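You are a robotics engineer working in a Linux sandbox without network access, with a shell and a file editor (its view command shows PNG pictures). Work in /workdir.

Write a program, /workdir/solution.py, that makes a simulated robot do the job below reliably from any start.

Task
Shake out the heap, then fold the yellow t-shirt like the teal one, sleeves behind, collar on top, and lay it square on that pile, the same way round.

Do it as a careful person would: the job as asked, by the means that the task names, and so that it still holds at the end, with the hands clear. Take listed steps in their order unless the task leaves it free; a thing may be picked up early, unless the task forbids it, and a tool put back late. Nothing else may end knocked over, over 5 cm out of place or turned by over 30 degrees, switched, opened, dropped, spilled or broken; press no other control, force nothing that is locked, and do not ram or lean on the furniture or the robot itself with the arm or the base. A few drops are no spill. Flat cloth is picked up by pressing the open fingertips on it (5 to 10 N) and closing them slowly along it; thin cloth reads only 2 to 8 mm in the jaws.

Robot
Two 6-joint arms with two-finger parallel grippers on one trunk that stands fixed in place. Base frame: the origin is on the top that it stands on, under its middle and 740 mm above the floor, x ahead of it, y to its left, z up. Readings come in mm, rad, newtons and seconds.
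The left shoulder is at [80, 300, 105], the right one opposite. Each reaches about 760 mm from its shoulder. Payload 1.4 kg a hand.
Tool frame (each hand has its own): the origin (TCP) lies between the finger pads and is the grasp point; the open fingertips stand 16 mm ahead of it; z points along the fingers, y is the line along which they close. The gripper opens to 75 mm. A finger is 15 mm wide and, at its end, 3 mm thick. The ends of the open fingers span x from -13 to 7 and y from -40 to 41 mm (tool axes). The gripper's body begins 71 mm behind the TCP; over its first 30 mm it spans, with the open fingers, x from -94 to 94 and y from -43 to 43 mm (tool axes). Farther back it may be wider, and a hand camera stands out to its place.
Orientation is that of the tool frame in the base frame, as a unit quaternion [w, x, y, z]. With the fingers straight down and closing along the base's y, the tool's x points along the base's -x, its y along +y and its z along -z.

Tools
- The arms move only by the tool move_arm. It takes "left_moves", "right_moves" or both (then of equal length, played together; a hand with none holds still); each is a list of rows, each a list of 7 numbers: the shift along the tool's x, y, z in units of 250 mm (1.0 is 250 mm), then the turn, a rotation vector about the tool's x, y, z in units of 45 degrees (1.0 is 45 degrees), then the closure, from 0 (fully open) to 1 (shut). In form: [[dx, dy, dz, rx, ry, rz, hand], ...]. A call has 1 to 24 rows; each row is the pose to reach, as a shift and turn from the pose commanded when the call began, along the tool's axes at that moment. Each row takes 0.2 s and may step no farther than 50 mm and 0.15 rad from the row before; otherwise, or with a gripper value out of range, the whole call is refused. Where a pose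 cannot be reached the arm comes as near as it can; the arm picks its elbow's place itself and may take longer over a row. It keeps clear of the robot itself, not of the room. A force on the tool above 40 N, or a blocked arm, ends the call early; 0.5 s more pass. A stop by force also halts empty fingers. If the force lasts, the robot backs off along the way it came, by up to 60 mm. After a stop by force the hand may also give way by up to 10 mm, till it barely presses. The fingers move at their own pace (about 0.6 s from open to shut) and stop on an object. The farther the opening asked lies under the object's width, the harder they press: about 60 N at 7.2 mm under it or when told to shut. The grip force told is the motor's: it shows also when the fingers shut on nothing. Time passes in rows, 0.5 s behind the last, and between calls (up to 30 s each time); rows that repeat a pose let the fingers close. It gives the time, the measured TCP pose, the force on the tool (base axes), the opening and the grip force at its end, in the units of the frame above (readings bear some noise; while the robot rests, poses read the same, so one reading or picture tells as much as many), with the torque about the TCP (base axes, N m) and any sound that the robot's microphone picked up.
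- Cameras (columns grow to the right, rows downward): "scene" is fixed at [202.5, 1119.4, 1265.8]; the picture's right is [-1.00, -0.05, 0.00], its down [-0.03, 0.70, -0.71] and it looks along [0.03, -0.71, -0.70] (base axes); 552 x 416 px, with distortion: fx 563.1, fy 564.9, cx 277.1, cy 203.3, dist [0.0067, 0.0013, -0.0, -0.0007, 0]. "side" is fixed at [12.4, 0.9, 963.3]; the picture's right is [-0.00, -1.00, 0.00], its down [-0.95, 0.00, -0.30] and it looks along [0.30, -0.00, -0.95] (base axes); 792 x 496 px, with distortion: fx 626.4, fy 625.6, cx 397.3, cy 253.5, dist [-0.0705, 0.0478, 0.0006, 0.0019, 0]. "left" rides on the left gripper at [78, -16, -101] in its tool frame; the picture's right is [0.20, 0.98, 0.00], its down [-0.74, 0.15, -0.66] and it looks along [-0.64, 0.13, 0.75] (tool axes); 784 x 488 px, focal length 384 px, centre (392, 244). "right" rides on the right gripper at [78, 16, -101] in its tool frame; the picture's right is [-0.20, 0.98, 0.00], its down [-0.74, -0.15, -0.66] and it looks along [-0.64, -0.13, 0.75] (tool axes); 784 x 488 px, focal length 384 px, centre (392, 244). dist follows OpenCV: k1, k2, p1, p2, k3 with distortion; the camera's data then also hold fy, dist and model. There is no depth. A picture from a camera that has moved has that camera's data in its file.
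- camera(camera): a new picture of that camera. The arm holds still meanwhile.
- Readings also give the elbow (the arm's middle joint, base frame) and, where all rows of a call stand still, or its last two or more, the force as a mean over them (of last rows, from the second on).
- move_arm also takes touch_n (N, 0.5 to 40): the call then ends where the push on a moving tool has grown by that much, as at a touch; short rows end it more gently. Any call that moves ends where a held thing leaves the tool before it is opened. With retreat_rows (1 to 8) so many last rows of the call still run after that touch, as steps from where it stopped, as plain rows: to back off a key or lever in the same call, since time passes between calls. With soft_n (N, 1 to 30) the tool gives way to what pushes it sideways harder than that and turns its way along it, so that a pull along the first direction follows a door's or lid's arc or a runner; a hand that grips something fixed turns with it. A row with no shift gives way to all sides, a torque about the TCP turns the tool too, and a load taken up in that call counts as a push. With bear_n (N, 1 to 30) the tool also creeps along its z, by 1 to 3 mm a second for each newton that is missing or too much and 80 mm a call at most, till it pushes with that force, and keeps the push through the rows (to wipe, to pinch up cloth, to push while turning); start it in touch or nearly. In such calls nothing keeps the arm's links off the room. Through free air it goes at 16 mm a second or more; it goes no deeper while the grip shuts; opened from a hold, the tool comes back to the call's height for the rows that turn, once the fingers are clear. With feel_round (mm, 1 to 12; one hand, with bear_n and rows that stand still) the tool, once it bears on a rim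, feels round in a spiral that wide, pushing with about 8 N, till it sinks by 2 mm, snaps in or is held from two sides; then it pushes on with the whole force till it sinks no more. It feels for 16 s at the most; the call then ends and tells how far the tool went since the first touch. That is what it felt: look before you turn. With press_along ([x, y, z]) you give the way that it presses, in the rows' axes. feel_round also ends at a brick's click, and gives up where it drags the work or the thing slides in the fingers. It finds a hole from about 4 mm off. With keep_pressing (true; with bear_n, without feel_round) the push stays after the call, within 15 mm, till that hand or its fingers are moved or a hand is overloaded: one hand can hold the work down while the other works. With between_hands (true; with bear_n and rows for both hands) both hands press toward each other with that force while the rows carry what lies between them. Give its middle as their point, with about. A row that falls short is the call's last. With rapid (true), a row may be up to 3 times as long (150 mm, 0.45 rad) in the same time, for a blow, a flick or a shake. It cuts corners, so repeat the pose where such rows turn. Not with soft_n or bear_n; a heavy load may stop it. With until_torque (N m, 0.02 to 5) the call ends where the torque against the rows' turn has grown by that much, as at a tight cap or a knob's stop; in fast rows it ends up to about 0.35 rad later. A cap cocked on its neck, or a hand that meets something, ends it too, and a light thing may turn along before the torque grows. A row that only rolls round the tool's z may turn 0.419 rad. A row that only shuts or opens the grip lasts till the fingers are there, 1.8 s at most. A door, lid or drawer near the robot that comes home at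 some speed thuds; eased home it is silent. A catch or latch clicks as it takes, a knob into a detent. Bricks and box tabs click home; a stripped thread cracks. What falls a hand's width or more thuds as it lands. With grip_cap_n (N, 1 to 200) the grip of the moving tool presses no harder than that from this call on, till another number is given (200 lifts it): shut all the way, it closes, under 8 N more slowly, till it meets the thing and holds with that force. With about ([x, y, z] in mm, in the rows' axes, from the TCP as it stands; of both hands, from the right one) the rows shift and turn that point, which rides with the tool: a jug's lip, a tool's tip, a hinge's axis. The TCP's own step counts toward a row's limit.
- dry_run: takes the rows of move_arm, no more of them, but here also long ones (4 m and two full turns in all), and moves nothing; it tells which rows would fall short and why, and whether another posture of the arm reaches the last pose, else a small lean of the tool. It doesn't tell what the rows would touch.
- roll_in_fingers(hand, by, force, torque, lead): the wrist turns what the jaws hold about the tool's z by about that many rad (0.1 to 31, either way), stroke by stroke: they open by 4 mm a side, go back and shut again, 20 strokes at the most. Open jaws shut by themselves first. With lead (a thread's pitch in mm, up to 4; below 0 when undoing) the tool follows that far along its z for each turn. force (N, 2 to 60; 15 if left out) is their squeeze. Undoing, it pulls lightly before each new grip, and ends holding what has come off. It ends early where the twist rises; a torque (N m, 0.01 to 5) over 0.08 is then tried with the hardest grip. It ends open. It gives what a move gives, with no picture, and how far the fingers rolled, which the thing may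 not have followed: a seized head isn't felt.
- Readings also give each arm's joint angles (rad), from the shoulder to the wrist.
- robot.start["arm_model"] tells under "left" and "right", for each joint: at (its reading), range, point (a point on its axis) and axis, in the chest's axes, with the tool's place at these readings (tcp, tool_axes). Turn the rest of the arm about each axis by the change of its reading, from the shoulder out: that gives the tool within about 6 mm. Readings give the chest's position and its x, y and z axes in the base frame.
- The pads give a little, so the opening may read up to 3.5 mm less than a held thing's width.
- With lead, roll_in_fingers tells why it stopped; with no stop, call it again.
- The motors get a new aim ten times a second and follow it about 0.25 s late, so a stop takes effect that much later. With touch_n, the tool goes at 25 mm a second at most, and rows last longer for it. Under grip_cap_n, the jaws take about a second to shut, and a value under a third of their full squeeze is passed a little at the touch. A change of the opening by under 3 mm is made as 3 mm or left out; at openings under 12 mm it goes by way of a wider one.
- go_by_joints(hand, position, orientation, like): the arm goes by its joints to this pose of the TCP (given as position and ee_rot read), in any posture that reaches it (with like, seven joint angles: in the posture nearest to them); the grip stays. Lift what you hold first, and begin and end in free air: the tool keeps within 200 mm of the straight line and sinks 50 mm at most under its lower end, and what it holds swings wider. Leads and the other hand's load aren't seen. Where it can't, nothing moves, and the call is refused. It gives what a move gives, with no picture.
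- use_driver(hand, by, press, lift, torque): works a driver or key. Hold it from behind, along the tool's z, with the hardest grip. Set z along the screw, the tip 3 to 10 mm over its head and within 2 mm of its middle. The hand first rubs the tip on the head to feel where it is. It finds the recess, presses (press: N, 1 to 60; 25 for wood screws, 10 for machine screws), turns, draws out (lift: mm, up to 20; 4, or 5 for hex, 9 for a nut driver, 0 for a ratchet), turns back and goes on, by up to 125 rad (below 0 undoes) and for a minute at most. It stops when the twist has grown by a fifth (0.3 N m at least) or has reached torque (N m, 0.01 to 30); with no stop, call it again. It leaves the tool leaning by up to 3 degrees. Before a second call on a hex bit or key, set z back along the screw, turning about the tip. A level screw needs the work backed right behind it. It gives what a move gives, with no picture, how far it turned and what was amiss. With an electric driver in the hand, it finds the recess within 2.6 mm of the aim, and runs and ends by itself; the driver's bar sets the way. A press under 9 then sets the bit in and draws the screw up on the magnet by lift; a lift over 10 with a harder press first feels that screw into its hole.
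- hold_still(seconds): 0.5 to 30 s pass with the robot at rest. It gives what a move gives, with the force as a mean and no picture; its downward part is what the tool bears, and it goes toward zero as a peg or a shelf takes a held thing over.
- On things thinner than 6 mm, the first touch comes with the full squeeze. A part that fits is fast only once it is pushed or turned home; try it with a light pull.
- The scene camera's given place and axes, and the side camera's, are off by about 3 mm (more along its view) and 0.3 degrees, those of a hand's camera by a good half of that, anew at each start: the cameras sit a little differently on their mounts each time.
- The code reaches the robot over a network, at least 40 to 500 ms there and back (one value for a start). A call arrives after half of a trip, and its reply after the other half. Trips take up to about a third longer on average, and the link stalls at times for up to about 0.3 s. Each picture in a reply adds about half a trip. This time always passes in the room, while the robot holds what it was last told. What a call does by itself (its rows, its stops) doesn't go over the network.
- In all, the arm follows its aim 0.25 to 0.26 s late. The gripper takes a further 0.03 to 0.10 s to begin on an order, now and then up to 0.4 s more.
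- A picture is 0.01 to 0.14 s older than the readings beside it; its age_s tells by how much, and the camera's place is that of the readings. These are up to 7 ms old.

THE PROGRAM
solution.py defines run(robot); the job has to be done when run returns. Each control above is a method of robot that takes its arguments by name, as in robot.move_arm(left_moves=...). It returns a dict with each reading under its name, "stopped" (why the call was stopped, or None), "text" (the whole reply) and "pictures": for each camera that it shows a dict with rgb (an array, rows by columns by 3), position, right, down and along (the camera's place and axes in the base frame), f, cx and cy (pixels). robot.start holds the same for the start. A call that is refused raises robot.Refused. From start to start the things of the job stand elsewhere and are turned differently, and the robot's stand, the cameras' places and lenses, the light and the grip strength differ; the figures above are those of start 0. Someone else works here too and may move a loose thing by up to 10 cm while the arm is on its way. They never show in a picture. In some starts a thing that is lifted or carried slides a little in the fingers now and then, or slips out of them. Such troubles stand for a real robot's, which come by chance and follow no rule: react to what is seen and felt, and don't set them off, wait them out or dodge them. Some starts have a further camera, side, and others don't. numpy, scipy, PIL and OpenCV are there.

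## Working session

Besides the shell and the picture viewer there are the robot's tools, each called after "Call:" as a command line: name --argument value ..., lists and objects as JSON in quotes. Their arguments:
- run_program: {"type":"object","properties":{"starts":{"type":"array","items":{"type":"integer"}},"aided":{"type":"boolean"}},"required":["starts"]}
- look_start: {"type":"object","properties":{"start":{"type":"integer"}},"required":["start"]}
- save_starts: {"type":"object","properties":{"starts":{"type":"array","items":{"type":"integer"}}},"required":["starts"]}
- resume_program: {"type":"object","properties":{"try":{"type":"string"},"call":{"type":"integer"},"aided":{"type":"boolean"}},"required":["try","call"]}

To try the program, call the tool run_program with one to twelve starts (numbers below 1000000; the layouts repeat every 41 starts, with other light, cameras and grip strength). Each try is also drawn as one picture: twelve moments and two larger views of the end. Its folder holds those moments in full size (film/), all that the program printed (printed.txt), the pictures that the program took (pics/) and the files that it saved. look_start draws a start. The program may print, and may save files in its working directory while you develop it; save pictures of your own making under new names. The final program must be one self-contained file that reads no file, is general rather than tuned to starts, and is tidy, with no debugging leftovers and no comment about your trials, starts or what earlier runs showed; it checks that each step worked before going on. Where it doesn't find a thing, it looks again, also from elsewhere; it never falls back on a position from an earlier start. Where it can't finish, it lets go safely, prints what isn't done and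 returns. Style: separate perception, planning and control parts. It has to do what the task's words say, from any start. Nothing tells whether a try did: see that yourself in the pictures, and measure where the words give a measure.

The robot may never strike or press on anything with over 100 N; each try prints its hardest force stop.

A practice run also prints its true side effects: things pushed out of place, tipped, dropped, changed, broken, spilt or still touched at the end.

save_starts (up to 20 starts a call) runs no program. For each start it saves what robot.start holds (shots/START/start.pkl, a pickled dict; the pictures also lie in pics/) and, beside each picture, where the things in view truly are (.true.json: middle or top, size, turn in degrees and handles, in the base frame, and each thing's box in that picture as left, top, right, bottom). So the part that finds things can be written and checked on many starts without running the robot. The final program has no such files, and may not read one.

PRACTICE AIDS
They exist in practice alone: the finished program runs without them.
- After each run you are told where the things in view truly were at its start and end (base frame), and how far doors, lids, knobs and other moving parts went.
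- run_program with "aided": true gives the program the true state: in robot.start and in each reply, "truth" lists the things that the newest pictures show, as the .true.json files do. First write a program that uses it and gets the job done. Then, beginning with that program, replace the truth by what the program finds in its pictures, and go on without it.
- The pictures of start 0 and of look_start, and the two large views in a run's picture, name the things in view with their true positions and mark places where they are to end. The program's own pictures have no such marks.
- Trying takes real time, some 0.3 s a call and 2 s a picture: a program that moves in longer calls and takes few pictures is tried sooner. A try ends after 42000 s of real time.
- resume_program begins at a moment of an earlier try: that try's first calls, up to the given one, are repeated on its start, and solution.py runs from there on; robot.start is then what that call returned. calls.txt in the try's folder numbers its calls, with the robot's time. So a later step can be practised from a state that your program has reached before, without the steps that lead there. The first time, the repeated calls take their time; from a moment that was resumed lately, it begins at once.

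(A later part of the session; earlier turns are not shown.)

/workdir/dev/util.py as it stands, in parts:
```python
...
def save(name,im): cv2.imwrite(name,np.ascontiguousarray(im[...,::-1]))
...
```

```bash
cd /workdir && cat src/40_control.py src/20_arms.py
```

```text
# ----------------------------------------------------------------------------------------------
# Control: moves
# ----------------------------------------------------------------------------------------------

class Line:
    """A move of the TCP, straight or swinging round the arm's foot; the tool turns as the joints would take it."""

    def __init__(self, arm, start, goal, swing=False):
        self.arm, self.start, self.swing = arm, start, swing
        self.first, reached, _ = arm.nearest(start)
        self.last, self.goal, _ = arm.nearest(goal)
        self.offset = turn_between(reached.axes, start.axes)
        self.length = np.linalg.norm(self.goal.position - start.position)
        self.turn = np.linalg.norm(turn_between(start.axes, self.goal.axes))

    def at(self, part):
        if part >= 1:
            return self.goal
        ends, weights = (self.start.position, self.goal.position), (1 - part, part)
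        position = np.dot(weights, ends)
        if self.swing:
            distance = np.dot(weights, [self.arm.distance(end) for end in ends])
            position[:2] = self.arm.foot + distance * direction(np.dot(weights, [self.arm.bearing(end) for end in ends]))
        joints = np.dot(weights, (self.first, self.last))
        wanted = Pose(position, self.arm.forward(joints)[1], np.dot(weights, (self.start.grip, self.goal.grip)))
        pose = self.arm.nearest(wanted, joints)[1]
        return replace(pose, axes=turned(pose.axes, (1 - part) * self.offset))


class Body:
    """Both arms: turns paths in the base frame into rows.

    `models` are the arms as the robot reckons them, and `aims` their commanded poses; `arms` are the true ones.
    """

    ROWS_A_CALL = 24

    def __init__(self, robot):
        self.robot = robot
        self.reading = robot.start
        chest = np.array(robot.start["chest position"])
        self.models = {hand: Arm(robot.start["arm_model"][hand], chest) for hand in HANDS}
        self.arms = dict(self.models)
        self.aims, self.exact = {}, {}
        for hand in HANDS:
            self._take_measured_pose(hand)

    def pose(self, hand):
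        """Where the hand has truly been sent."""
        return self.models[hand].pose_for(self.arms[hand], self.aims[hand])

    def joints(self, hand):
        return np.array(self.reading[hand + "_joint angles"])[Arm.JOINTS]

    def height(self, hand):
        """How high the TCP truly is."""
        turn, shift = self.models[hand].motion_to(self.arms[hand], self.joints(hand))
        return (turn @ self.reading[hand + "_position"] + shift)[2]

    def gap(self, hand):
        return self.reading[hand + "_finger_gap"]

    def holds(self, hand):
        return self.aims[hand].grip == SHUT and self.gap(hand) > 0.6

    def picture(self, camera):
        picture = self.robot.camera(camera=camera)["pictures"][camera]
        if camera in HANDS:
            return camera_moved(picture, *self.models[camera].motion_to(self.arms[camera], self.joints(camera)))
        return picture

    def _take_measured_pose(self, hand):
        w, x, y, z = self.reading[hand + "_ee_rot"]
        grip = SHUT if self.reading[hand + "_finger_force"] > 8 else grip_for(self.gap(hand))
        axes = Rotation.from_quat([x, y, z, w]).as_matrix()
        self.aims[hand], self.exact[hand] = Pose(np.array(self.reading[hand + "_position"]), axes, grip), False

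    def jump(self, hand, pose):
        """Go through free air by the joints; this also makes the commanded pose known exactly."""
        joints, aim, _ = self.models[hand].nearest(self.arms[hand].pose_for(self.models[hand], pose))
        x, y, z, w = Rotation.from_matrix(aim.axes).as_quat()
        self.reading = self.robot.go_by_joints(
            hand=hand, position=aim.position.tolist(), orientation=[w, x, y, z],
            like=np.insert(joints, 2, 0.0).tolist())
        if self.reading["stopped"]:
            self._take_measured_pose(hand)
        else:
            self.aims[hand], self.exact[hand] = replace(aim, grip=self.aims[hand].grip), True

    def move(self, waypoints):
        """Go through the waypoints. Returns False if the move ended early."""
        for rapid, group in groupby(waypoints, key=lambda waypoint: waypoint.rapid):
            rows = self._rows(list(group), rapid)
            while rows:
                count = self._rows_in_call(rows)
                if not self._play(rows[:count], rapid):
                    return False
                rows = rows[count:]
        return True

    def _rows(self, waypoints, rapid):
        hands = [hand for hand in HANDS if any(hand in waypoint.poses for waypoint in waypoints)]
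        longest, widest = (148.0, 0.42) if rapid else (49.0, 0.14)
        rows, now = [], dict(self.aims)
        for waypoint in waypoints:
            goals = {h: self.arms[h].pose_for(self.models[h], pose) for h, pose in waypoint.poses.items()}
            lines = {h: Line(self.models[h], now[h], goals.get(h, now[h]), waypoint.swing) for h in hands}
            length = max(line.length for line in lines.values())
            count = int(np.ceil(max(waypoint.rows or length / waypoint.step, length / longest,
                                    max(line.turn for line in lines.values()) / widest, 1)))
            while True:
                part = [{h: line.at((k + 1) / count) for h, line in lines.items()} for k in range(count)]
                excess = max(max(np.linalg.norm(turn_between(a[h].axes, b[h].axes)) / widest,
                                 np.linalg.norm(a[h].position - b[h].position) / longest)
                             for a, b in zip([now] + part, part) for h in hands)
                if excess <= 1:
                    break
                if count > 100:
                    raise GiveUp("an arm finds no smooth way to its next place")
                count = max(count + 1, int(count * min(excess, 2.0)))
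            rows += part
            now.update(part[-1])
        return rows

    def _rows_in_call(self, rows):
        """A call takes a limited number of rows, and well under half a turn in all."""
        for count, row in enumerate(rows[:self.ROWS_A_CALL]):
            if any(np.linalg.norm(turn_between(self.aims[h].axes, pose.axes)) > 2.0 for h, pose in row.items()):
                return count
        return self.ROWS_A_CALL

    def _moves(self, rows):
        moves = {}
        for hand in rows[0]:
            start = self.aims[hand]
            moves[hand + "_moves"] = [
                np.r_[start.axes.T @ (row[hand].position - start.position) / 250.0,
                      start.axes.T @ turn_between(start.axes, row[hand].axes) / (np.pi / 4),
                      np.clip(row[hand].grip, OPEN, SHUT)].tolist() for row in rows]
        return moves

    def _play(self, rows, rapid):
        self.reading = self.robot.move_arm(**self._moves(rows), **({"rapid": True} if rapid else {}))
        if self.reading["stopped"] or "out of reach" in self.reading["text"]:
            for hand in rows[0]:
                self._take_measured_pose(hand)
            return False
        self.aims.update(rows[-1])
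        return all(np.linalg.norm(self.reading[h + "_position"] - aim.position) < 50 for h, aim in rows[-1].items())


# ----------------------------------------------------------------------------------------------
# Control: handling cloth
# ----------------------------------------------------------------------------------------------

class Hands:
    """Carries out plans: goes there, pinches, follows the path and lets go."""

    def __init__(self, body):
        self.body = body
        self.lifts = dict.fromkeys(HANDS, 0.0)

    def _resting(self, hand):
        pose = Pose(np.array([190.0, SIDE[hand] * 540.0, 230.0]), tool_axes(SIDE[hand] * deg(62), deg(30)))
        return replace(pose, grip=self.body.aims[hand].grip)

    def park(self):
        """Take both arms out of the view onto the middle of the table."""
        poses = {hand: self._resting(hand) for hand in HANDS}
        self.body.move([Waypoint(poses, swing=True)])
        for hand in HANDS:
            if not self.body.exact[hand]:
                self.body.jump(hand, poses[hand])

    def uncover_pile(self):
        """Swing the left arm over the middle of the table, out of the view onto the pile."""
        pose = Pose(np.array([215.0, -110.0, 200.0]), tool_axes(deg(-69), deg(35)), self.body.aims["left"].grip)
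        self.body.move([Waypoint({"right": self._resting("right")}, swing=True), Waypoint({"left": pose}, swing=True)])

    def survey(self, hand, poses):
        """The joints' readings and the picture of a hand's own camera at each of these poses."""
        views = []
        for pose in poses:
            self.body.move([Waypoint({hand: pose}, swing=True), Waypoint({hand: pose}, rows=2)])
            views.append((self.body.joints(hand), self.body.picture(hand)))
        return views

    def hover(self, plan):
        """Bring the open hands above their grasps."""
        grip = grip_for(plan.bite)
        way = [replace(w, poses={h: replace(pose, grip=grip) for h, pose in w.poses.items()}) for w in plan.approach]
        above = {h: replace(grasp.pose.moved([0, 0, plan.hover]), grip=grip) for h, grasp in plan.grasps.items()}
        return self.body.move(way + [Waypoint(above, swing=not way)])

    def feel(self, poses):
        """Lower the fingertips till they press on a surface, and note how much higher than planned it reads."""
        depths = {h: -5.0 - self.body.arms[h].pressing_depth(pose.position) for h, pose in poses.items()}
        if not self.body.move([Waypoint(poses, rows=3).raised(dict.fromkeys(poses, 24.0)),
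                               Waypoint(poses, rows=5).raised(depths)]):
            return False
        self.lifts.update({h: min(self.body.height(h) - pose.position[2], 15.0) for h, pose in poses.items()})
        return True

    def pinch(self, plan):
        """Pinch the cloth; a hand that gets too little of it tries again, harder and farther in."""
        empty = list(plan.grasps)
        for attempt in range(3):
            touch, way = self._pinch_way(plan, empty, attempt)
            if not (self.feel(touch) and self.move(way)):
                return False
            empty = [hand for hand in plan.grasps if self.body.gap(hand) < plan.least_gap]
            if not empty:
                return True
        return False

    def _pinch_way(self, plan, hands, attempt):
        """Where the open fingertips touch, and how they press on the cloth, close slowly and lift a little."""
        def at(closed, drawn, height=0.0, press=1.0 + 0.3 * attempt):
            gap, poses = plan.bite * (1 - closed), {}
            for hand in hands:
                pose, inward = plan.grasps[hand].pose, plan.grasps[hand].inward
                depth = press * self.body.arms[hand].pressing_depth(pose.position) - height
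                shift = at_height((7.0 * attempt + drawn * plan.draw) * inward, fingertip_drop(pose.axes, gap) - depth)
                poses[hand] = replace(pose.moved(shift), grip=grip_for(gap))
            return poses

        way = [at(0, 0.15, -2), at(0.3, 0.45), at(0.6, 0.8, -2), at(1, 1), at(1, 1), at(1, 1, 3), at(1, 1, 7), at(1, 1, 25)]
        return at(0, 0, press=0.0), [Waypoint(poses) for poses in way]

    def move(self, way):
        """Go along a way whose heights count from the surface that was last felt."""
        return self.body.move([waypoint.raised(self.lifts) for waypoint in way])

    def follow(self, path):
        """Go along a path; tells whether its hands still hold the cloth at the end."""
        return self.move(path) and all(self.body.holds(hand) for hand in path[-1].poses)

    def stroke(self, stroke):
        """Feel for the surface, go the stroke's way and rise."""
        hand = stroke.hand
        if (self.body.move([Waypoint({hand: stroke.touch.moved([0, 0, 115 if stroke.glides else 80])}, swing=True)])
                and self.feel({hand: stroke.touch})):
            (self._glide if stroke.glides else self.move)(stroke.way)
        self.body.move([Waypoint({hand: self.body.pose(hand).moved([0, 0, 115 if stroke.glides else 70])})])

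    def _glide(self, way):
        """What the soft arm is too high or too low at one waypoint is made up for at the next."""
        (hand,), extra = way[0].poses, 0.0
        for waypoint in way:
            if not self.move([waypoint.raised({hand: extra})]):
                return
            miss = waypoint.poses[hand].position[2] + self.lifts[hand] - self.body.height(hand)
            extra = np.clip(extra + 0.7 * miss, -10.0, 10.0)

    def put_back(self, grasps):
        """Take what is still held back to where it lay, and let go."""
        held = {h: replace(grasp.pose.moved([0, 0, 40]), grip=SHUT) for h, grasp in grasps.items() if self.body.holds(h)}
        self.rise([hand for hand in grasps if hand not in held])
        if held:
            self.body.move([Waypoint(held)])
            self.let_go({hand: -24.0 * grasps[hand].inward for hand in held})

    def let_go(self, away):
        """Open a little and draw the fingers off the cloth, each hand by its shift; then open and rise."""
        def at(part, height, rows, extra=0.0):
            return Waypoint({h: replace(start[h].moved(at_height(part * np.asarray(shift), height)),
                                        grip=grip_for(gaps[h] + extra)) for h, shift in away.items()}, rows=rows)

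        start, gaps = {h: self.body.pose(h) for h in away}, {h: self.body.gap(h) + 13.0 for h in away}
        if not self.body.move([at(0.1, 0, 1), at(0.2, 0, 1), at(1, 4, 3), at(1, 30, 1, 8), at(1, 75, 1, 16)]):
            self.rise(away)

    def rise(self, hands):
        """Open and go straight up."""
        for height in (4.0, 70.0) if hands else ():
            self.body.move([Waypoint({h: replace(self.body.pose(h).moved([0, 0, height]), grip=grip_for(45.0))
                                      for h in hands}, rows=3)])


# ----------------------------------------------------------------------------------------------
# Planning: the arms' kinematics
# ----------------------------------------------------------------------------------------------

OPEN, SHUT = 0.0, 1.0
FULL_GAP = 75.0
TIP_AHEAD = 16.0


def grip_for(gap):
    return float(np.clip(1 - gap / FULL_GAP, OPEN, SHUT))


def tool_axes(yaw, lean=0.0, toward=None):
    """Fingers down and closing across `yaw`; then their tips lean toward a heading (`yaw` if none)."""
    hinge = -left_of(direction(yaw if toward is None else toward))
    return turned(Rotation.from_euler("ZY", [yaw, np.pi]).as_matrix(), lean * at_height(hinge, 0.0))


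def fingertip_drop(axes, gap):
    """How far the lowest corner of the fingertips lies under the TCP."""
    return float(np.abs(axes[2, :2]) @ [8.0, gap / 2] - TIP_AHEAD * axes[2, 2])


def yaw_of(axes):
    """The yaw that the tool has once it is stood upright."""
    hinge = np.cross(axes[:, 2], [0.0, 0.0, -1.0])
    upright = turned(axes, unit(hinge) * np.arctan2(np.linalg.norm(hinge), -axes[2, 2]))
    return heading(-upright[:, 0])


def turn_between(a, b):
    """The rotation vector that takes the axes a to the axes b, in the base frame."""
    return Rotation.from_matrix(b @ a.T).as_rotvec()


def turned(axes, rotvec):
    return Rotation.from_rotvec(rotvec).as_matrix() @ axes


@dataclass
class Pose:
    position: np.ndarray
    axes: np.ndarray
    grip: float = OPEN

    @classmethod
    def of_tips(cls, tips, axes, grip=SHUT):
        """The pose that has the middle of the fingertips there."""
        return cls(np.asarray(tips, float) - TIP_AHEAD * axes[:, 2], axes, grip)

    def moved(self, shift):
        return replace(self, position=self.position + np.asarray(shift, float))


@dataclass
class Grasp:
    """A pose on the surface under the cloth, the way into the cloth, the yaw, and the yaw that would suit best."""

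    pose: Pose
    inward: np.ndarray
    yaw: float = 0.0
    ideal_yaw: float = 0.0


@dataclass
class Waypoint:
    """Poses for one hand or both, and how to get there: in rows of `step` mm, or in so many rows."""

    poses: dict
    step: float = 48.0
    rows: int = 0
    swing: bool = False
    rapid: bool = False

    def raised(self, lifts):
        """The same waypoint with each hand higher by its lift."""
        return replace(self, poses={hand: pose.moved([0, 0, lifts[hand]]) for hand, pose in self.poses.items()})


class Arm:
    """The kinematics of one arm, from the model that the robot gives."""

    JOINTS = [0, 1, 3, 4, 5, 6]
    LIMIT_MARGIN = np.array([0.1, 0.1, 0.1, 0.05, 0.3, 0.06])
    STRAIGHTEST_ELBOW = 0.62
    WIDEST_ROLL = deg(112)
    ABREAST_YAW = deg(102)

    def __init__(self, model, chest):
        self.rest = np.array(model["at"])[self.JOINTS]
        limits = np.array(model["range"])[self.JOINTS]
        self.low, self.high = limits[:, 0] + self.LIMIT_MARGIN, limits[:, 1] - self.LIMIT_MARGIN
        self.low[2] = self.STRAIGHTEST_ELBOW
        self.points = np.array(model["point"])[self.JOINTS] + chest
        self.axes = np.array([unit(a) for a in np.array(model["axis"])[self.JOINTS]])
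        self.cross = [np.cross(np.eye(3), a) for a in self.axes]
        self.tcp = np.array(model["tcp"]) + chest
        self.tool = Rotation.from_matrix(np.array(model["tool_axes"]).T).as_matrix()
        self.foot = self.points[0, :2]

    def corrected(self, offsets, shift):
        """The arm whose joints stand so much beyond their readings; its tool's place at rest moves by `shift`."""
        arm = copy(self)
        arm.rest = self.rest - offsets
        shift = shift + self.tcp - arm.forward(self.rest)[0]
        arm.points, arm.tcp = self.points + shift, self.tcp + shift
        return arm

    def motion_to(self, other, joints):
        """The turn and the shift that take this arm's tool to where another has it at the same readings."""
        (tcp, tool), (other_tcp, other_tool) = self.forward(joints)[:2], other.forward(joints)[:2]
        turn = other_tool @ tool.T
        return turn, other_tcp - turn @ tcp

    def pose_for(self, other, pose):
        """The pose that another arm has where this one comes nearest to the given pose."""
        joints, pose, _ = self.nearest(pose)
        turn, shift = self.motion_to(other, joints)
        return Pose(turn @ pose.position + shift, turn @ pose.axes, pose.grip)

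    def forward(self, joints):
        """The TCP, the tool's axes, and a point and the axis of each joint."""
        rot, shift, points, axes = np.eye(3), np.zeros(3), [], []
        for point, axis, k, angle in zip(self.points, self.axes, self.cross, joints - self.rest):
            points.append(rot @ point + shift)
            axes.append(rot @ axis)
            step = np.eye(3) + np.sin(angle) * k + (1 - np.cos(angle)) * k @ k
            shift = shift + rot @ (point - step @ point)
            rot = rot @ step
        return rot @ self.tcp + shift, rot @ self.tool, np.array(points), np.array(axes)

    def nearest(self, pose, seed=None):
        """The reachable pose nearest to this one; the position counts before the turn.

        Gives its joints, the pose, and by how much (mm, rad) it falls short.
        """
        joints, weight = np.clip(self._seed(pose) if seed is None else seed, self.low, self.high), 20.0
        for _ in range(40):
            tcp, tool, points, axes = self.forward(joints)
            error = np.r_[pose.position - tcp, weight * turn_between(tool, pose.axes)]
            jacobian = np.r_[np.cross(axes, tcp - points).T, weight * axes.T]
            free = np.ones(6, bool)
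            while True:
                j = jacobian * free
                step = np.linalg.solve(j.T @ j + 40 * np.eye(6), j.T @ error)
                blocked = free & (((joints <= self.low) & (step < 0)) | ((joints >= self.high) & (step > 0)))
                if not blocked.any():
                    break
                free &= ~blocked
            size = np.abs(step).max()
            if size < 1e-3:
                break
            joints = np.clip(joints + step * min(1.0, 0.3 / size), self.low, self.high)
        short = np.linalg.norm(error[:3]), np.linalg.norm(error[3:]) / weight
        if short[0] > 1.0 or short[1] > 0.005:
            pose = Pose(tcp if short[0] > 1.0 else pose.position, tool, pose.grip)
        return joints, pose, short

    def _seed(self, pose):
        """A posture with the arm swung toward the pose and the hand rolled toward it."""
        seed = self.rest.copy()
        bearing = self.bearing(pose.position)
        seed[0] += self.axes[0, 2] * bearing
        seed[5] += self.axes[5, 2] * wrap(yaw_of(pose.axes) - bearing)
        return seed

    def bearing(self, point):
        return heading(np.asarray(point[:2]) - self.foot)

    def distance(self, point):
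        return float(np.linalg.norm(np.asarray(point[:2]) - self.foot))

    def pressing_depth(self, point):
        """How far under a surface the soft arm has to aim to press on it with 5 to 10 N."""
        return 0.033 * self.distance(point)

    def reaches(self, pose):
        shift, turn = self.nearest(pose)[2]
        return shift < 1.5 and turn < 0.02

    def stance(self, position, yaw, grip=SHUT, least_lean=0.0):
        """The most upright pose there: the tool leans outward when far or high, inward near the arm's foot."""
        bearing = self.bearing(position)
        yaw = bearing + np.clip(yaw - bearing, -self.WIDEST_ROLL, self.WIDEST_ROLL)
        least = least_lean - 28.0 * np.clip((175.0 - self.distance(position)) / 70.0, 0.0, 1.0)
        return self.first_reached(Pose(np.array(position, float), tool_axes(yaw, deg(lean), bearing), grip)
                                  for lean in np.arange(least, 101.0, 5.0))

    def first_reached(self, poses):
        """The first of these poses that the arm reaches, else the one that it comes nearest to."""
        missed = []
        for pose in poses:
            shift, turn = self.nearest(pose)[2]
            if shift < 1.5 and turn < 0.02:
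                return pose
            missed.append((shift + 60.0 * turn, pose))
        return min(missed, key=lambda miss: miss[0])[1]

    def abreast(self, side, tips, up, grip=SHUT):
        """A pose for hands that hold an edge side by side: the wrists lean apart, and back as far as needed."""
        axes = tool_axes(heading(up) - side * self.ABREAST_YAW, deg(28), heading(up) - side * np.pi / 2)
        return self.first_reached(Pose.of_tips(tips, turned(axes, -lean * at_height(left_of(up), 0.0)), grip)
                                  for lean in deg(np.arange(0, 60, 3)))

    def grasp(self, point, inward, later=(), tilt=0.0, floor=0.0):
        """The best way to pinch at a point with jaws that close along `inward`, or None.

        The hand tilts by up to `tilt`, so that the outer finger is the lower one and gets under the cloth's edge.
        `later` holds the (place, turn) pairs that the hand has to get to afterwards.
        """
        bearing, line, options = self.bearing(point), heading(left_of(inward)), []
        for ideal in (bearing + wrap(line - bearing), bearing + wrap(line + np.pi - bearing)):
            twist = max([0.0] + [abs(ideal + turn - self.bearing(place)) - self.WIDEST_ROLL for place, turn in later])
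            for skew, lean, slope in product(deg(np.arange(-60, 61, 7.5)), deg([0, 10, 20, 28, 35]),
                                             np.arange(tilt, -0.01, -deg(6))):
                roll = ideal + skew - bearing
                camera_on_foot = self.distance(point) < 175 and abs(roll) < deg(45)
                if abs(roll) <= self.WIDEST_ROLL and not camera_on_foot:
                    cost = abs(skew) + 0.5 * lean + 0.1 * abs(roll) + 0.7 * twist + 1.5 * (tilt - slope)
                    options.append((cost, ideal + skew, lean * np.sign(np.cos(roll)), slope, ideal))
        for _, yaw, lean, slope, ideal in sorted(options)[:400]:
            hinge = direction(yaw) * np.sign(left_of(direction(yaw)) @ inward)
            pose = Pose(at_height(point, floor), turned(tool_axes(yaw, lean), slope * at_height(hinge, 0.0)))
            if all(self.reaches(pose.moved([0, 0, z])) for z in (40, 10)):
                return Grasp(pose, inward, yaw, ideal)
        return None
```

```bash
cd /workdir && cat src/10_vision.py src/15_shirt.py src/17_calibration.py
```

```text
# ----------------------------------------------------------------------------------------------
# Perception: cameras and colours
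# ----------------------------------------------------------------------------------------------

def project(picture, points):
    """Pixels of points in the base frame; those behind the camera land far outside."""
    offset = np.asarray(points, float) - picture["position"]
    depth = offset @ picture["along"]
    x, y = (offset @ picture[axis] / np.maximum(depth, 1.0) for axis in ("right", "down"))
    hidden = (depth <= 1.0) | (x * x + y * y > 2.0)
    if picture.get("dist") is not None:
        k1, k2, p1, p2, k3 = picture["dist"]
        r2 = x * x + y * y
        gain = 1 + r2 * (k1 + r2 * (k2 + r2 * k3))
        x, y = (x * gain + 2 * p1 * x * y + p2 * (r2 + 2 * x * x),
                y * gain + 2 * p2 * x * y + p1 * (r2 + 2 * y * y))
    pixels = np.stack([picture["f"] * x + picture["cx"], picture.get("fy", picture["f"]) * y + picture["cy"]], -1)
    pixels[hidden] = -1e4
    return pixels


class Map:
    """A grid over the table as seen from above: rows run along -x and columns along -y."""

    FAR, NEAR, LEFT, RIGHT, CELL = 600.0, 0.0, 760.0, -520.0, 1.5
    SHAPE = (int((FAR - NEAR) / CELL), int((LEFT - RIGHT) / CELL))

    @classmethod
    def points(cls, cells):
        """Base x, y of (row, column) pairs."""
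        return np.array([cls.FAR, cls.LEFT]) - cls.CELL * np.asarray(cells, float)

    @classmethod
    def cells(cls, points):
        return (np.array([cls.FAR, cls.LEFT]) - np.asarray(points, float)[..., :2]) / cls.CELL

    @classmethod
    def read(cls, layer, points):
        """The values of a layer of the map at these points."""
        cells = np.moveaxis(cls.cells(np.atleast_2d(points)), -1, 0)
        return ndimage.map_coordinates(layer.astype(np.float32), cells, order=1)

    @classmethod
    @cache
    def grid(cls, height=0.0, step=1):
        """The points of every step-th cell, at this height."""
        points = cls.points(np.moveaxis(np.indices(cls.SHAPE), 0, -1)[::step, ::step])
        return np.dstack([points, np.full(points.shape[:2], height)])

    @classmethod
    def draw(cls, picture, height, step=1):
        """The picture laid on the level plane at this height, and which cells it covers."""
        pixels = project(picture, cls.grid(height, step)).astype(np.float32)
        rgb = cv2.remap(picture["rgb"], pixels[..., 0], pixels[..., 1], cv2.INTER_CUBIC)
        rows, columns = picture["rgb"].shape[:2]
        return rgb, np.all((pixels >= 1) & (pixels <= [columns - 2, rows - 2]), axis=-1)


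def chroma(rgb):
    """Log ratios red/green and green/blue, which hardly change with light and shade."""
    log = np.log(cv2.GaussianBlur(rgb.astype(np.float32), (0, 0), 0.8) + 4.0)
    return log[..., 0] - log[..., 1], log[..., 1] - log[..., 2]


def is_yellow(rgb):
    """The yellow shirt, with its blue print."""
    red, yellow = chroma(rgb)
    plain, blue = (yellow - 0.6 * red > 0.46) & (red > -0.15), is_blue(rgb)
    return plain | ndimage.binary_closing(plain | blue, iterations=4) & ndimage.binary_dilation(blue, iterations=6)


def is_teal(rgb):
    red, yellow = chroma(rgb)
    return (red < -0.25) & (np.abs(yellow) < 0.35)


def is_blue(rgb):
    return chroma(rgb)[1] < -0.3


def dark_lines(rgb):
    """How strongly each cell lies on a thin dark line, such as a seam."""
    log = np.log(rgb[..., :2].astype(np.float32).sum(-1) + 4.0)
    rr, rc, cc = (ndimage.gaussian_filter(log, 1.0, order=order) for order in ((2, 0), (1, 1), (0, 2)))
    return (rr + cc) / 2 + np.hypot((rr - cc) / 2, rc)


def largest_part(mask):
    labels, count = ndimage.label(mask)
    if count == 0:
        return mask
    return labels == 1 + np.argmax(np.bincount(labels.ravel())[1:])


# ----------------------------------------------------------------------------------------------
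# Perception: outlines and the shirt's pattern
# ----------------------------------------------------------------------------------------------

@dataclass
class Outline:
    """Evenly spaced points of a rim, with their outward normals."""

    points: np.ndarray
    normals: np.ndarray

    @classmethod
    def of_polygon(cls, polygon, spacing=4.0):
        polygon = np.asarray(polygon, float)
        if cv2.contourArea(polygon.astype(np.float32), True) < 0:
            polygon = polygon[::-1]
        closed = np.vstack([polygon, polygon[:1]])
        way = np.r_[0, np.cumsum(np.linalg.norm(np.diff(closed, axis=0), axis=1))]
        points = np.stack([np.interp(np.arange(0, way[-1], spacing), way, closed[:, k]) for k in range(2)], -1)
        along = np.roll(points, -2, 0) - np.roll(points, 2, 0)
        return cls(points, along[:, ::-1] * [1, -1] / np.maximum(np.linalg.norm(along, axis=1, keepdims=True), 1e-6))

    @classmethod
    def of_half(cls, half):
        """The outline that is made of this half and its mirror image."""
        return cls.of_polygon(np.vstack([half, np.array(half)[::-1] * [1, -1]]))

    @classmethod
    def of_mask(cls, mask):
        contours = cv2.findContours(mask.astype(np.uint8), cv2.RETR_EXTERNAL, cv2.CHAIN_APPROX_NONE)[0]
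        cells = max(contours, key=len)[:, 0, ::-1].astype(float)
        return cls.of_polygon(Map.points(ndimage.gaussian_filter1d(cells, 1.5, axis=0, mode="wrap")))

    def where(self, test):
        """The part whose two coordinates pass the test."""
        chosen = test(*self.points.T)
        return Outline(self.points[chosen], self.normals[chosen])


class Cut:
    """The shirt's pattern: u runs toward the collar and v to the left, from the hem's middle (folded: its own)."""

    HALF_WIDTH, LENGTH, HEM_SEAM = 160.0, 436.0, 15.0
    FOLDED_LENGTH, FOLDED_WIDTH = 229.0, 189.0
    HEM_CORNER, ARMPIT, SHOULDER = (0.0, HALF_WIDTH), (257.0, HALF_WIDTH), (401.0, 134.0)
    CUFF_LOW, CUFF_TOP = (247.0, 199.0), (331.0, 248.0)
    NECK = [(429.0, 60.0), (LENGTH, 52.0), (426.0, 37.0)]
    WHOLE = Outline.of_half([HEM_CORNER, ARMPIT, CUFF_LOW, CUFF_TOP, (368.0, 198.0), SHOULDER, *NECK])
    HEM = WHOLE.where(lambda u, v: u < 130)
    TOP = WHOLE.where(lambda u, v: u > 240)
    BODY = WHOLE.where(lambda u, v: (u < 235) | (np.abs(v) < 140))
    RIGHT_SIDE = BODY.where(lambda u, v: v < 60)
    FOLDED = Outline.of_half([(-109, 40), (-106, 72), (-96, 84), (86, 89), (100, 63), (110, 50), (101, 24)])


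@dataclass
class Placing:
    """Where the pattern lies: a point (u, v) of it is at origin + axes @ (u, v)."""

    origin: np.ndarray
    axes: np.ndarray
    score: float = 0.0

    def at(self, point, side=1):
        return self.origin + (np.asarray(point, float) * [1, side]) @ self.axes.T

    @property
    def up(self):
        return unit(self.axes[:, 0])

    @property
    def across(self):
        return left_of(self.up)


class Matcher:
    """Fits parts of the pattern to a rim."""

    NORMAL_WEIGHT = 14.0

    def __init__(self, rim):
        self.rim = rim
        self.tree = cKDTree(np.c_[rim.points, self.NORMAL_WEIGHT * rim.normals])

    def fit(self, part, stiffness=3.0, up=None):
        """The best place for the part, its collar pointing about along `up` if that is given."""
        angles = deg(np.arange(0, 360, 6)) if up is None else heading(up) + deg(np.arange(-24, 25, 6))
        fits = [self.refine(guess, part, stiffness) for guess in self._guesses(part, angles)]
        return max(fits, key=lambda placing: placing.score, default=Placing(np.zeros(2), np.eye(2)))

    def _guesses(self, part, angles, cell=12.0, count=8):
        """Pairs of rim points that face the same way vote for where the pattern lies."""
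        points, normals = part.points[::2], part.normals[::2]
        middle, found = points.mean(0), []
        for angle in angles:
            turn = np.array([direction(angle), left_of(direction(angle))]).T
            ours, theirs = np.nonzero(normals @ turn.T @ self.rim.normals.T > 0.94)
            if len(ours) == 0:
                continue
            cells = np.round((self.rim.points[theirs] - (points[ours] - middle) @ turn.T) / cell).astype(int)
            low = cells.min(0)
            votes = np.zeros(np.ptp(cells, axis=0) + 1)
            np.add.at(votes, tuple((cells - low).T), 1)
            votes = ndimage.gaussian_filter(votes, 0.7, mode="constant")
            best = np.unravel_index(np.argmax(votes), votes.shape)
            found.append(Placing((best + low) * cell - turn @ middle, turn, votes[best]))
        return sorted(found, key=lambda placing: -placing.score)[:count]

    def misses(self, placing, part):
        """For each point of the part: how far off the rim is, and which point of it is nearest."""
        return self.tree.query(np.c_[placing.at(part.points), self.NORMAL_WEIGHT * part.normals @ placing.axes.T])

    def refine(self, placing, part, stiffness=3.0):
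        """Slide, turn and slightly shear the pattern till the part lies on the rim."""
        middle = part.points.mean(0)
        spread = (part.points - middle) / 100.0
        values = np.r_[placing.at(middle), 100.0 * placing.axes.ravel()]
        rigid = np.vstack([0.3 * np.eye(6), stiffness * np.array([[0, 0, 1, 0, 0, -1], [0, 0, 0, 1, 1, 0]]) / 2 ** 0.5])
        for reach in (20, 20, 14, 14, 10, 10, 7, 7):
            misses, nearest = self.misses(placing, part)
            normals, targets = self.rim.normals[nearest], self.rim.points[nearest]
            weights = 1 / (1 + (misses / reach) ** 4)
            terms = np.c_[normals, normals[:, :1] * spread, normals[:, 1:] * spread] * weights[:, None]
            cos, sin = unit([values[2] + values[5], values[4] - values[3]])
            scale = stiffness * np.array([0, 0, cos, -sin, sin, cos]) / 2 ** 0.5
            values = np.linalg.lstsq(
                np.vstack([terms, rigid, scale]),
                np.r_[np.sum(normals * targets, 1) * weights, 0.3 * values, 0, 0, 100.0 * stiffness * 2 ** 0.5],
                rcond=None)[0]
            axes = values[2:].reshape(2, 2) / 100.0
            placing = Placing(values[:2] - axes @ middle, axes)
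        return replace(placing, score=float(np.mean(self.misses(placing, part)[0] < 9.0)))


@dataclass
class Box:
    """The rectangle of a folded shirt; `up` points to its collar."""

    middle: np.ndarray
    up: np.ndarray
    length: float
    width: float
    overhang: float = 0.0

    @property
    def across(self):
        return left_of(self.up)

    def at(self, along, across=0.0):
        return self.middle + along * self.up + across * self.across

    def distances(self, points):
        """How far the points lie outside the rectangle; negative within it."""
        local = np.abs((points - self.middle) @ np.array([self.up, self.across]).T)
        return (local - [self.length / 2, self.width / 2]).max(-1)

    def measures(self, length, width, tolerance):
        """Whether it has about this size, with nothing sticking far out."""
        return max(abs(self.length - length), abs(self.width - width), self.overhang) < tolerance

    def is_near(self, other, distance, angle):
        return np.linalg.norm(self.middle - other.middle) < distance and self.up @ other.up > np.cos(angle)

    def offsets(self, other):
        """How far the middles of this box's four edges lie from the other's, across those edges."""
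        shift = self.middle - other.middle
        return np.array([shift @ axis + sign * (ours - theirs) / 2 for sign in (1, -1) for axis, ours, theirs in
                         ((other.up, self.length, other.length), (other.across, self.width, other.width))])


# ----------------------------------------------------------------------------------------------
# Perception: the cloth on the table
# ----------------------------------------------------------------------------------------------

class Cloth:
    """A shirt of one colour as one or more pictures show it, taken to lie at one height."""

    LEAST_AREA = 4000.0

    def __init__(self, pictures, colour, height):
        self.colour, self.height = colour, height
        views = [Map.draw(picture, height) for picture in pictures]
        self.rgb = views[-1][0]
        self.seen = np.any([seen for _, seen in views], axis=0)
        self.coloured = np.any([colour(rgb) & seen for rgb, seen in views], axis=0)
        self.mask = ndimage.binary_fill_holes(largest_part(ndimage.binary_opening(self.coloured, iterations=2)))
        self.points = Map.points(np.argwhere(self.mask))
        self.area = len(self.points) * Map.CELL ** 2

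    @property
    def found(self):
        return self.area > self.LEAST_AREA

    @cached_property
    def rim(self):
        """The outline, without the stretches where the pictures end."""
        inside = ndimage.binary_erosion(self.seen, iterations=4, border_value=1)
        return Outline.of_mask(self.mask).where(lambda x, y: Map.read(inside, np.c_[x, y]) > 0.5)

    @cached_property
    def matcher(self):
        return Matcher(self.rim)

    def has_moved(self, picture):
        """Whether a later picture shows this cloth where it was not; hidden parts don't count."""
        rgb, seen = Map.draw(picture, self.height)
        away = ndimage.distance_transform_edt(~self.mask) * Map.CELL
        fresh = self.colour(rgb) & seen & ~self.coloured & (away > 10) & (away < 110) & (Map.grid()[..., 0] < TABLE_END)
        return ndimage.binary_opening(fresh, iterations=2).sum() * Map.CELL ** 2 > 600

    def covers(self, points):
        return Map.read(self.mask, points) > 0.5

    def shows_print(self):
        return (is_blue(self.rgb) & self.mask).sum() * Map.CELL ** 2 > 700

    def shows_hem(self, placing):
        """Whether the hem's seam runs along the pattern's hem; a folded edge has none."""
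        v, u = np.meshgrid(np.linspace(-125, 125, 50), np.arange(Cut.HEM_SEAM - 8, Cut.HEM_SEAM + 20, 1.0))
        lines = dark_lines(self.rgb)
        near, plain = (Map.read(lines, placing.at(np.dstack([u + shift, v]))).reshape(len(u), 10, 5).mean(2).max(0)
                       for shift in (0, 50))
        return np.mean(near > 1.8 * np.median(plain)) > 0.75

    def inward(self, point, radius=35.0):
        """The way into the cloth from a point of its rim."""
        distances = np.linalg.norm(self.points - point, axis=1)
        return unit(self.points[distances < distances.min() + radius].mean(0) - point)

    def edge(self, near, inward):
        """Where a line through a place near the rim enters the cloth."""
        probe = near + np.arange(-40.0, 60.0)[:, None] * inward
        return probe[np.argmax(self.covers(probe))]

    def outermost(self, near, outward, radius=50.0):
        """Of the rim's points near a place, the one that lies farthest out."""
        distances = np.linalg.norm(self.rim.points - near, axis=1)
        points = self.rim.points[distances < distances.min() + radius]
        return points[np.argmax(points @ outward)]

    def corners(self):
        """The rim's corners, the sharpest first."""
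        fill = Map.read(ndimage.gaussian_filter(self.mask.astype(np.float32), 22.0 / Map.CELL), self.rim.points)
        corners = []
        for point in self.rim.points[np.argsort(fill)][:len(fill) // 2]:
            if all(np.linalg.norm(point - other) > 70 for other in corners):
                corners.append(point)
        return corners

    def ends(self):
        """The two points that lie farthest apart."""
        gaps = np.linalg.norm(self.rim.points[:, None] - self.rim.points, axis=-1)
        return self.rim.points[list(np.unravel_index(np.argmax(gaps), gaps.shape))]

    def box(self, up):
        """The rectangle round the cloth whose length runs about along `up`."""
        for reach in (0.5, 0.3):
            angles = wrap(4 * (np.arctan2(*self.rim.normals.T[::-1]) - heading(up))) / 4
            up = direction(heading(up) + np.median(angles[np.abs(angles) < reach]))
        edges, overhangs = [], []
        for outward, share in ((up, 95), (-up, 70), (left_of(up), 70), (-left_of(up), 70)):
            reaches = self.rim.points @ outward
            facing = (self.rim.normals @ outward > 0.7) & (reaches > np.median(self.points @ outward))
            edges.append(np.percentile(reaches[facing], share) if facing.any() else reaches.max())
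            overhangs.append(reaches.max() - edges[-1])
        middle = (up * (edges[0] - edges[1]) + left_of(up) * (edges[2] - edges[3])) / 2
        return Box(middle, up, edges[0] + edges[1], edges[2] + edges[3], max(overhangs))

    def folded_box(self, up=None, outline=Cut.FOLDED):
        """The rectangle of a folded shirt with this outline, or None if too little of one shows."""
        def in_view(placing):
            return Map.read(self.seen, placing.at(outline.points)) > 0.5

        def closeness(placing):
            return np.mean(np.exp(-(self.matcher.misses(placing, outline)[0][in_view(placing)] / 5.0) ** 2))

        if not self.found:
            return None
        ups = [direction(angle) for angle in deg(np.arange(0, 360, 45))] if up is None else [up]
        fits = [self.matcher.fit(outline, 12.0, up) for up in ups]
        fits = [fit for fit in fits if in_view(fit).mean() > 0.4 and fit.score > 0.4 * in_view(fit).mean()]
        best = max(fits, key=closeness, default=None)
        return best and Box(best.origin, best.up, Cut.FOLDED_LENGTH, Cut.FOLDED_WIDTH)

    def outline_on(self, pile):
        """The rim in the pile's own axes."""
        axes = np.array([pile.up, pile.across]).T
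        return Outline((self.rim.points - pile.middle) @ axes, self.rim.normals @ axes)

    def strays_from(self, pile):
        """How far the rim gets from the outline of a folded shirt that lies there: outward, and inward."""
        local = self.outline_on(pile).points
        outline = Cut.FOLDED.points.astype(np.float32)
        inside = [cv2.pointPolygonTest(outline, (float(u), float(v)), True) for u, v in local]
        return pile.distances(self.rim.points).max(), max(inside)


# ----------------------------------------------------------------------------------------------
# Perception: where the hands truly are
# ----------------------------------------------------------------------------------------------

def camera_moved(picture, turn, shift):
    axes = {name: turn @ picture[name] for name in ("right", "down", "along")}
    return dict(picture, position=turn @ picture["position"] + shift, **axes)


class Calibration:
    """Finds how far an arm is off its readings, by laying its camera's pictures of the table on an overview.

    The unknowns are six joint offsets and a small shift. `views` holds pairs of joint readings and a picture.
    """

    SPREAD = np.r_[deg([0.7, 0.7, 1.3, 3.0, 2.0, 3.0]), 4.0, 4.0, 4.0]
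    COARSE, FINE = 4, 2

    def __init__(self, model, overview, views):
        self.model = model
        self.views = [(joints, self._toned(picture, 2.5)) for joints, picture in views]
        self.grains = {step: self._grain(self._toned(overview, 0.4 * step), step) for step in (self.COARSE, self.FINE)}

    def true_arm(self):
        """The arm that suits the pictures best, or the model if none makes them agree."""
        guesses = np.random.default_rng(0).normal(0.0, self.SPREAD, (16, 9))
        errors = max((self._refined(guess, self.COARSE) for guess in guesses), key=lambda fit: fit[1])[0]
        errors, likeness = self._refined(errors, self.FINE)
        return self.model.corrected(errors[:6], errors[6:]) if likeness > 0.55 else self.model

    @staticmethod
    def _toned(picture, blur):
        """The picture with brightness and chroma in place of its colours."""
        brightness = np.log(picture["rgb"].astype(np.float32).sum(-1) + 10.0)
        return dict(picture, rgb=cv2.GaussianBlur(np.dstack([brightness, *chroma(picture["rgb"])]), (0, 0), blur))

    @staticmethod
    def _grain(picture, step):
        """The table's pattern on the map, free of light and shade, and the cells that show the bare table."""
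        points, (tones, bare) = Map.grid(0.0, step), Map.draw(picture, 0.0, step)
        bare &= (points[..., 0] < TABLE_END - 10.0) & (np.abs(points[..., 1]) < 370.0)
        bare &= np.linalg.norm(points - picture["position"], axis=-1) < 3.0 * picture["position"][2]
        if bare.any():
            bare &= np.all(np.abs(tones - np.median(tones[bare], axis=0)) < (0.45, 0.12, 0.18), axis=-1)
        weights = ndimage.binary_erosion(bare, iterations=8 // step).astype(np.float32)
        fine, broad = (cv2.GaussianBlur(tones[..., 0] * weights, (0, 0), width)
                       / (cv2.GaussianBlur(weights, (0, 0), width) + 1e-4) for width in (0.7, 3.0))
        return fine - broad, ndimage.binary_erosion(weights)

    def _refined(self, errors, step):
        """Better values for the unknowns, and how alike the patterns then are."""
        for _ in range(8):
            arm = self.model.corrected(errors[:6], errors[6:])
            terms, misses, likeness = zip(*(self._compared(arm, *view, step) for view in self.views))
            terms, misses = np.vstack([*terms, np.diag(1 / self.SPREAD)]), np.hstack([*misses, -errors / self.SPREAD])
            errors = errors + np.linalg.solve(terms.T @ terms, terms.T @ misses)
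        return errors, np.mean(likeness)

    def _compared(self, arm, joints, picture, step):
        """How one view's pattern changes with each unknown, how it misses the overview's, and how alike they are."""
        picture = camera_moved(picture, *self.model.motion_to(arm, joints))
        (ours, bare), (theirs, known) = self._grain(picture, step), self.grains[step]
        bare &= known
        if bare.sum() < 4000 / step ** 2:
            return np.zeros((0, 9)), [], 0.0
        ours, theirs = (grain / (grain[bare].std() + 1e-6) for grain in (ours, theirs))
        slopes = np.stack([*np.gradient(ours + theirs), 0 * ours], -1)[bare] / (2 * Map.CELL * step)
        points, misses = Map.grid(0.0, step)[bare], (theirs - ours)[bare]
        rays = points - picture["position"]
        slopes[:, 2] = -np.sum(slopes * rays, axis=1) / rays[:, 2]
        pivots, axes = arm.forward(joints)[2:]
        at_rest = np.cross(self.model.axes, self.model.tcp - self.model.points)
        by_joints = np.cross(points, slopes) @ axes.T - slopes @ (np.cross(axes, pivots) + at_rest).T
        weights = 0.035 * step / np.sqrt(1 + misses ** 2)
        return np.c_[by_joints, slopes] * weights[:, None], misses * weights, np.mean((ours * theirs)[bare])
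```

```bash
cd /workdir && cat tmp/end.py; cat dev/util.py | head -60; cat dev/hook.py; ls runs/058_start123; tail -30 runs/058_start123/printed.txt | cut -c1-400
```

```text
import sys; sys.path.insert(0,'/workdir/dev')
from view import *
ims=[]
for r in runs(sys.argv[1]):
    S=shots(r); k=[i for i,o in enumerate(S) if o['plan'].startswith('lay') and o['kind']=='LOOK']
    if not k: continue
    o=S[k[0]]; ims.append(draw(o,1.0,xr=(230,550),yr=(10,310),z=60))
save('/workdir/tmp/a.png',tile(ims,5))
import numpy as np, cv2, pickle, json, glob
def project(cam, P):
    P=np.asarray(P,float)-np.asarray(cam['position'],float)
    z=P@np.asarray(cam['along'],float); x=P@np.asarray(cam['right'],float)/z; y=P@np.asarray(cam['down'],float)/z
    if 'dist' in cam:
        k1,k2,p1,p2,k3=cam['dist']; r2=x*x+y*y
        g=1+k1*r2+k2*r2*r2+k3*r2**3
        x,y=x*g+2*p1*x*y+p2*(r2+2*x*x), y*g+p1*(r2+2*y*y)+2*p2*x*y
    u=cam['f']*x+cam['cx']; v=cam.get('fy',cam['f'])*y+cam['cy']
    u=np.where(z>1,u,-1e4)
    return np.stack([u,v],-1)
def ortho(cam,z=0,xr=(-150,650),yr=(-600,850),res=1.0,grid=False):
    xs=np.arange(xr[1],xr[0],-res); ys=np.arange(yr[1],yr[0],-res)
    X,Y=np.meshgrid(xs,ys,indexing='ij')
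    uv=project(cam,np.stack([X,Y,np.full_like(X,z)],-1)).astype(np.float32)
    im=cv2.remap(cam['rgb'],uv[...,0],uv[...,1],cv2.INTER_CUBIC)
    if grid:
        im=im.copy()
        for x in range(-200,1000,100):
            r=int((xr[1]-x)/res)
            if 0<=r<im.shape[0]:
                im[r,::4]=(0,0,255); cv2.putText(im,str(x),(2,r),0,0.4,(255,0,0),1)
        for y in range(-1000,1000,100):
            c=int((yr[1]-y)/res)
            if 0<=c<im.shape[1]:
                im[::4,c]=(0,0,255); cv2.putText(im,str(y),(c,12),0,0.4,(255,0,0),1)
    return im
def loadpic(path):
    cam=json.load(open(path[:-4]+'.json')); cam['rgb']=cv2.imread(path)[...,::-1].copy(); return cam
def start(s): return pickle.load(open(f'/workdir/shots/{s}/start.pkl','rb'))
def save(name,im): cv2.imwrite(name,np.ascontiguousarray(im[...,::-1]))
def tile(ims,n):
    h=max(i.shape[0] for i in ims); w=max(i.shape[1] for i in ims)
    ims=[cv2.copyMakeBorder(i,0,h-i.shape[0]+2,0,w-i.shape[1]+2,0) for i in ims]
    while len(ims)%n: ims.append(np.zeros_like(ims[0]))
    return np.vstack([np.hstack(ims[i:i+n]) for i in range(0,len(ims),n)])
def truth(s,name):
    for cam in ('side','scene'):
        for t in json.load(open(f'/workdir/shots/{s}/pics/000_{cam}.true.json'))['things']:
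            if name in t['name']: return t

import os, time, json, pickle, sys, traceback
_LOG=open('log.txt','a')
def log(*a):
    print(*[np.round(x,1).tolist() if isinstance(x,np.ndarray) else (round(x,2) if isinstance(x,float) else x) for x in a],file=_LOG,flush=True)
START=int(''.join(c for c in os.getcwd().split('start')[-1].split('_')[0] if c.isdigit()) or 0)
class Spy:
    def __init__(s,r):
        s._r=r; s.start=r.start; s.Refused=r.Refused; s.n=0; s.truth=None; s.t0=time.time(); s._truth(r.start)
    def _truth(s,out):
        for t in out.get('truth') or []:
            if 'yellow' in t['name']: s.truth=t
    def __getattr__(s,name):
        f=getattr(s._r,name)
        def g(**kw):
            t=time.time()
            try: out=f(**kw)
            except Exception as e:
                log('REFUSED',name,str(e)[:300]); raise
            s.n+=1; s._truth(out)
            if name=='camera':
                T=s.truth or {}
                log(f"#{s.n} t={out.get('time')} cam {kw['camera']} open={T.get('lies_open')} top={T.get('top_z')} own={T.get('own_corners')} neck={T.get('neck')}".replace('.0,',',').replace('.0]',']'))
            elif name!='dry_run':
                hs=[h for h in HANDS if h+'_moves' in kw or kw.get('hand')==h]
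                log(f"#{s.n} t={out['time']} real {time.time()-t:.0f} {name} n={len(kw.get(hs[0]+'_moves',[])) if hs else 0}",*[f"| {h[0]} {np.round(out[h+'_position']).astype(int).tolist()} gap {out[h+'_finger_gap']}/{out[h+'_finger_force']:.0f} F {np.round(out[h+'_ft_force']).astype(int).tolist()}" for h in hs],out['stopped'] or '',*[l for l in out['text'].split('\n') if (':' not in l[:60] and not l.startswith('stopped') or 'sound' in l or 'short' in l) and 'joints allow' not in l])
            return out
        return g
def keep(name,rgb): cv2.imwrite(name+'.png',np.ascontiguousarray(rgb[...,::-1]))
D=np.radians
def _wrap(cls,name,after):
    f=getattr(cls,name)
    def g(self,*a,**k):
        out=f(self,*a,**k); after(self,out,*a); return out
    setattr(cls,name,g)
def _box(b): return None if b is None else f"mid {np.round(b.middle).tolist()} up {np.degrees(heading(b.up)):.0f} L {b.length:.0f} W {b.width:.0f} over {b.overhang:.0f}"
_names={id(Cut.BODY):'BODY',id(Cut.RIGHT_SIDE):'RIGHT',id(Cut.HEM):'HEM',id(Cut.TOP):'TOP',id(Cut.FOLDED):'FOLDED'}
_wrap(Matcher,'fit',lambda s,p,part,*a: log('fit',_names.get(id(part)),p.score,p.origin,round(np.degrees(heading(p.up)))))
def _widths(c,b):
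    U=(c.rim.points-b.middle)@b.up/b.length+0.5; V=(c.rim.points-b.middle)@b.across
    return [int(np.ptp(V[abs(U-u)<0.04])) for u in (0.12,0.3,0.5,0.7,0.85) if (abs(U-u)<0.04).any()]
_wrap(Cloth,'box',lambda s,b,*a: log('box',_box(b),_widths(s,b)))
_wrap(Cloth,'folded_box',lambda s,b,*a: log('pile',_box(b)))
_wrap(Cloth,'has_moved',lambda s,m,*a: m and log('MOVED'))
_wrap(Hands,'hover',lambda s,ok,p: log('PLAN',p.name,ok,{h:(np.round(g.pose.position[:2]).tolist(),round(np.degrees(yaw_of(g.pose.axes))),round(np.degrees(np.arccos(min(1,-g.pose.axes[2,2]))))) for h,g in p.grasps.items()}))
_wrap(Hands,'pinch',lambda s,ok,p,*a: log('pinch',ok,[s.body.gap(h) for h in p.grasps]))
_wrap(Hands,'follow',lambda s,ok,p,*a: log('follow',ok,[s.body.gap(h) for h in p[-1].poses]))
_look=Job.look
def _logged_look(self,*a):
    c=_look(self,*a); log('LOOK'); return c
Job.look=_logged_look
_run=run
def run(robot):
    try: _run(Spy(robot))
    except Exception: log(traceback.format_exc()); raise
_init=Job.__init__
def _init2(self,robot):
    _init(self,robot)
    if robot.start['time']: self.cameras=['side','scene']
Job.__init__=_init2
def _profile(c,p):
    U=(c.points-p.origin)@p.up; V=(c.points-p.origin)@p.across
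    log('profile',p.origin,round(np.degrees(heading(p.up))),[(int(V[abs(U-u)<8].max()),int(V[abs(U-u)<8].min())) for u in (30,130,230,310,380) if (abs(U-u)<8).any()])
_refine=Matcher.refine
def _r(self,placing,part,stiffness=None):
    if stiffness is not None: return _refine(self,placing,part,stiffness)
    p=_refine(self,placing,part); _profile(self.rim,p); return p
Matcher.refine=_r
PICS=set(); _cur=[None]
_wrap(Hands,'hover',lambda s,ok,p: _cur.__setitem__(0,p.name))
_wrap(Hands,'feel',lambda s,ok,p: log('feel',ok,{h[0]:round(float(s.lifts[h]),1) for h in p}))
_wrap(Calibration,'_refined',lambda s,o,e,step: step==s.FINE and log('CAL',round(float(o[1]),2),np.round(np.r_[np.degrees(o[0][:6]),o[0][6:]],2).tolist(),'at',np.round(s.model.rest,3).tolist()))
def _pb(b): return (round(b.middle[0]),round(b.middle[1]),round(np.degrees(heading(-b.up))))
def _teal(job):
    T=getattr(job.body.robot,'_last',[])
    return [(t['name'].split()[1],np.round(t['centre'][:2]).tolist(),round(t['yaw']-90)) for t in T if 'folded' in t['name']]
_t=Spy._truth
def _tr(s,out):
    _t(s,out)
    if out.get('truth'): s._last=out['truth']
Spy._truth=_tr
_wrap(Job,'look_left',lambda s,c,col,*a: (log('LOOK' if col is is_yellow else 'PILE'),log('TRUE',_teal(s))))
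_wrap(Cloth,'strays_from',lambda s,o,p: (log('STRAYS',*map(float,o),'pile',_pb(p),'edges',np.round(s.box(p.up).offsets(p)))))
for _n in ('draw','push'): _wrap(Shifting,_n,lambda s,w,p,g,_n=_n: log('STROKE',_n,'from',_pb(p),'to',w and (w.hand[0],)+_pb(w.place),'goal',_pb(g)))
_wrap(Job,'stack',lambda s,ok,*a: log('RES',ok))
_wrap(Job,'return_pile',lambda s,ok,*a: log('BACK',ok,_box(s.pile),_box(s.home)))
calls.txt
film
film.png
hang_left.pkl
hang_scene.pkl
hang_side.pkl
log.txt
low_left.pkl
low_scene.pkl
low_side.pkl
mid_left.pkl
mid_scene.pkl
mid_side.pkl
pics
printed.txt
solution.py
The yellow t-shirt lies folded on the pile.
```

```bash
cd /workdir && cat > tmp/snap.py <<'E'
import sys,pickle,glob,numpy as np,cv2
sys.path.insert(0,'dev')
from PIL import Image
rows=[]
for r in sys.argv[1].split(','):
    d=glob.glob('runs/'+r)[0]; row=[]
    for k in ('hang','mid','low'):
        for c in sys.argv[2].split(','):
            p=pickle.load(open(f'{d}/{k}_{c}.pkl','rb')); im=p['rgb']
            if c=='scene': im=cv2.resize(im[110:270,110:300],None,fx=2,fy=2,interpolation=cv2.INTER_CUBIC)
            elif c=='side': im=cv2.resize(im[0:320,100:480],None,fx=1,fy=1)
            else: im=cv2.resize(im,None,fx=320/488,fy=320/488)
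            row.append(im[:320])
    rows.append(np.hstack(row))
Image.fromarray(np.vstack(rows)).save('tmp/b.png')
E
python3 tmp/snap.py 058_start123,058_start120,058_start127,058_start121 left
```

```text
(no output)
```

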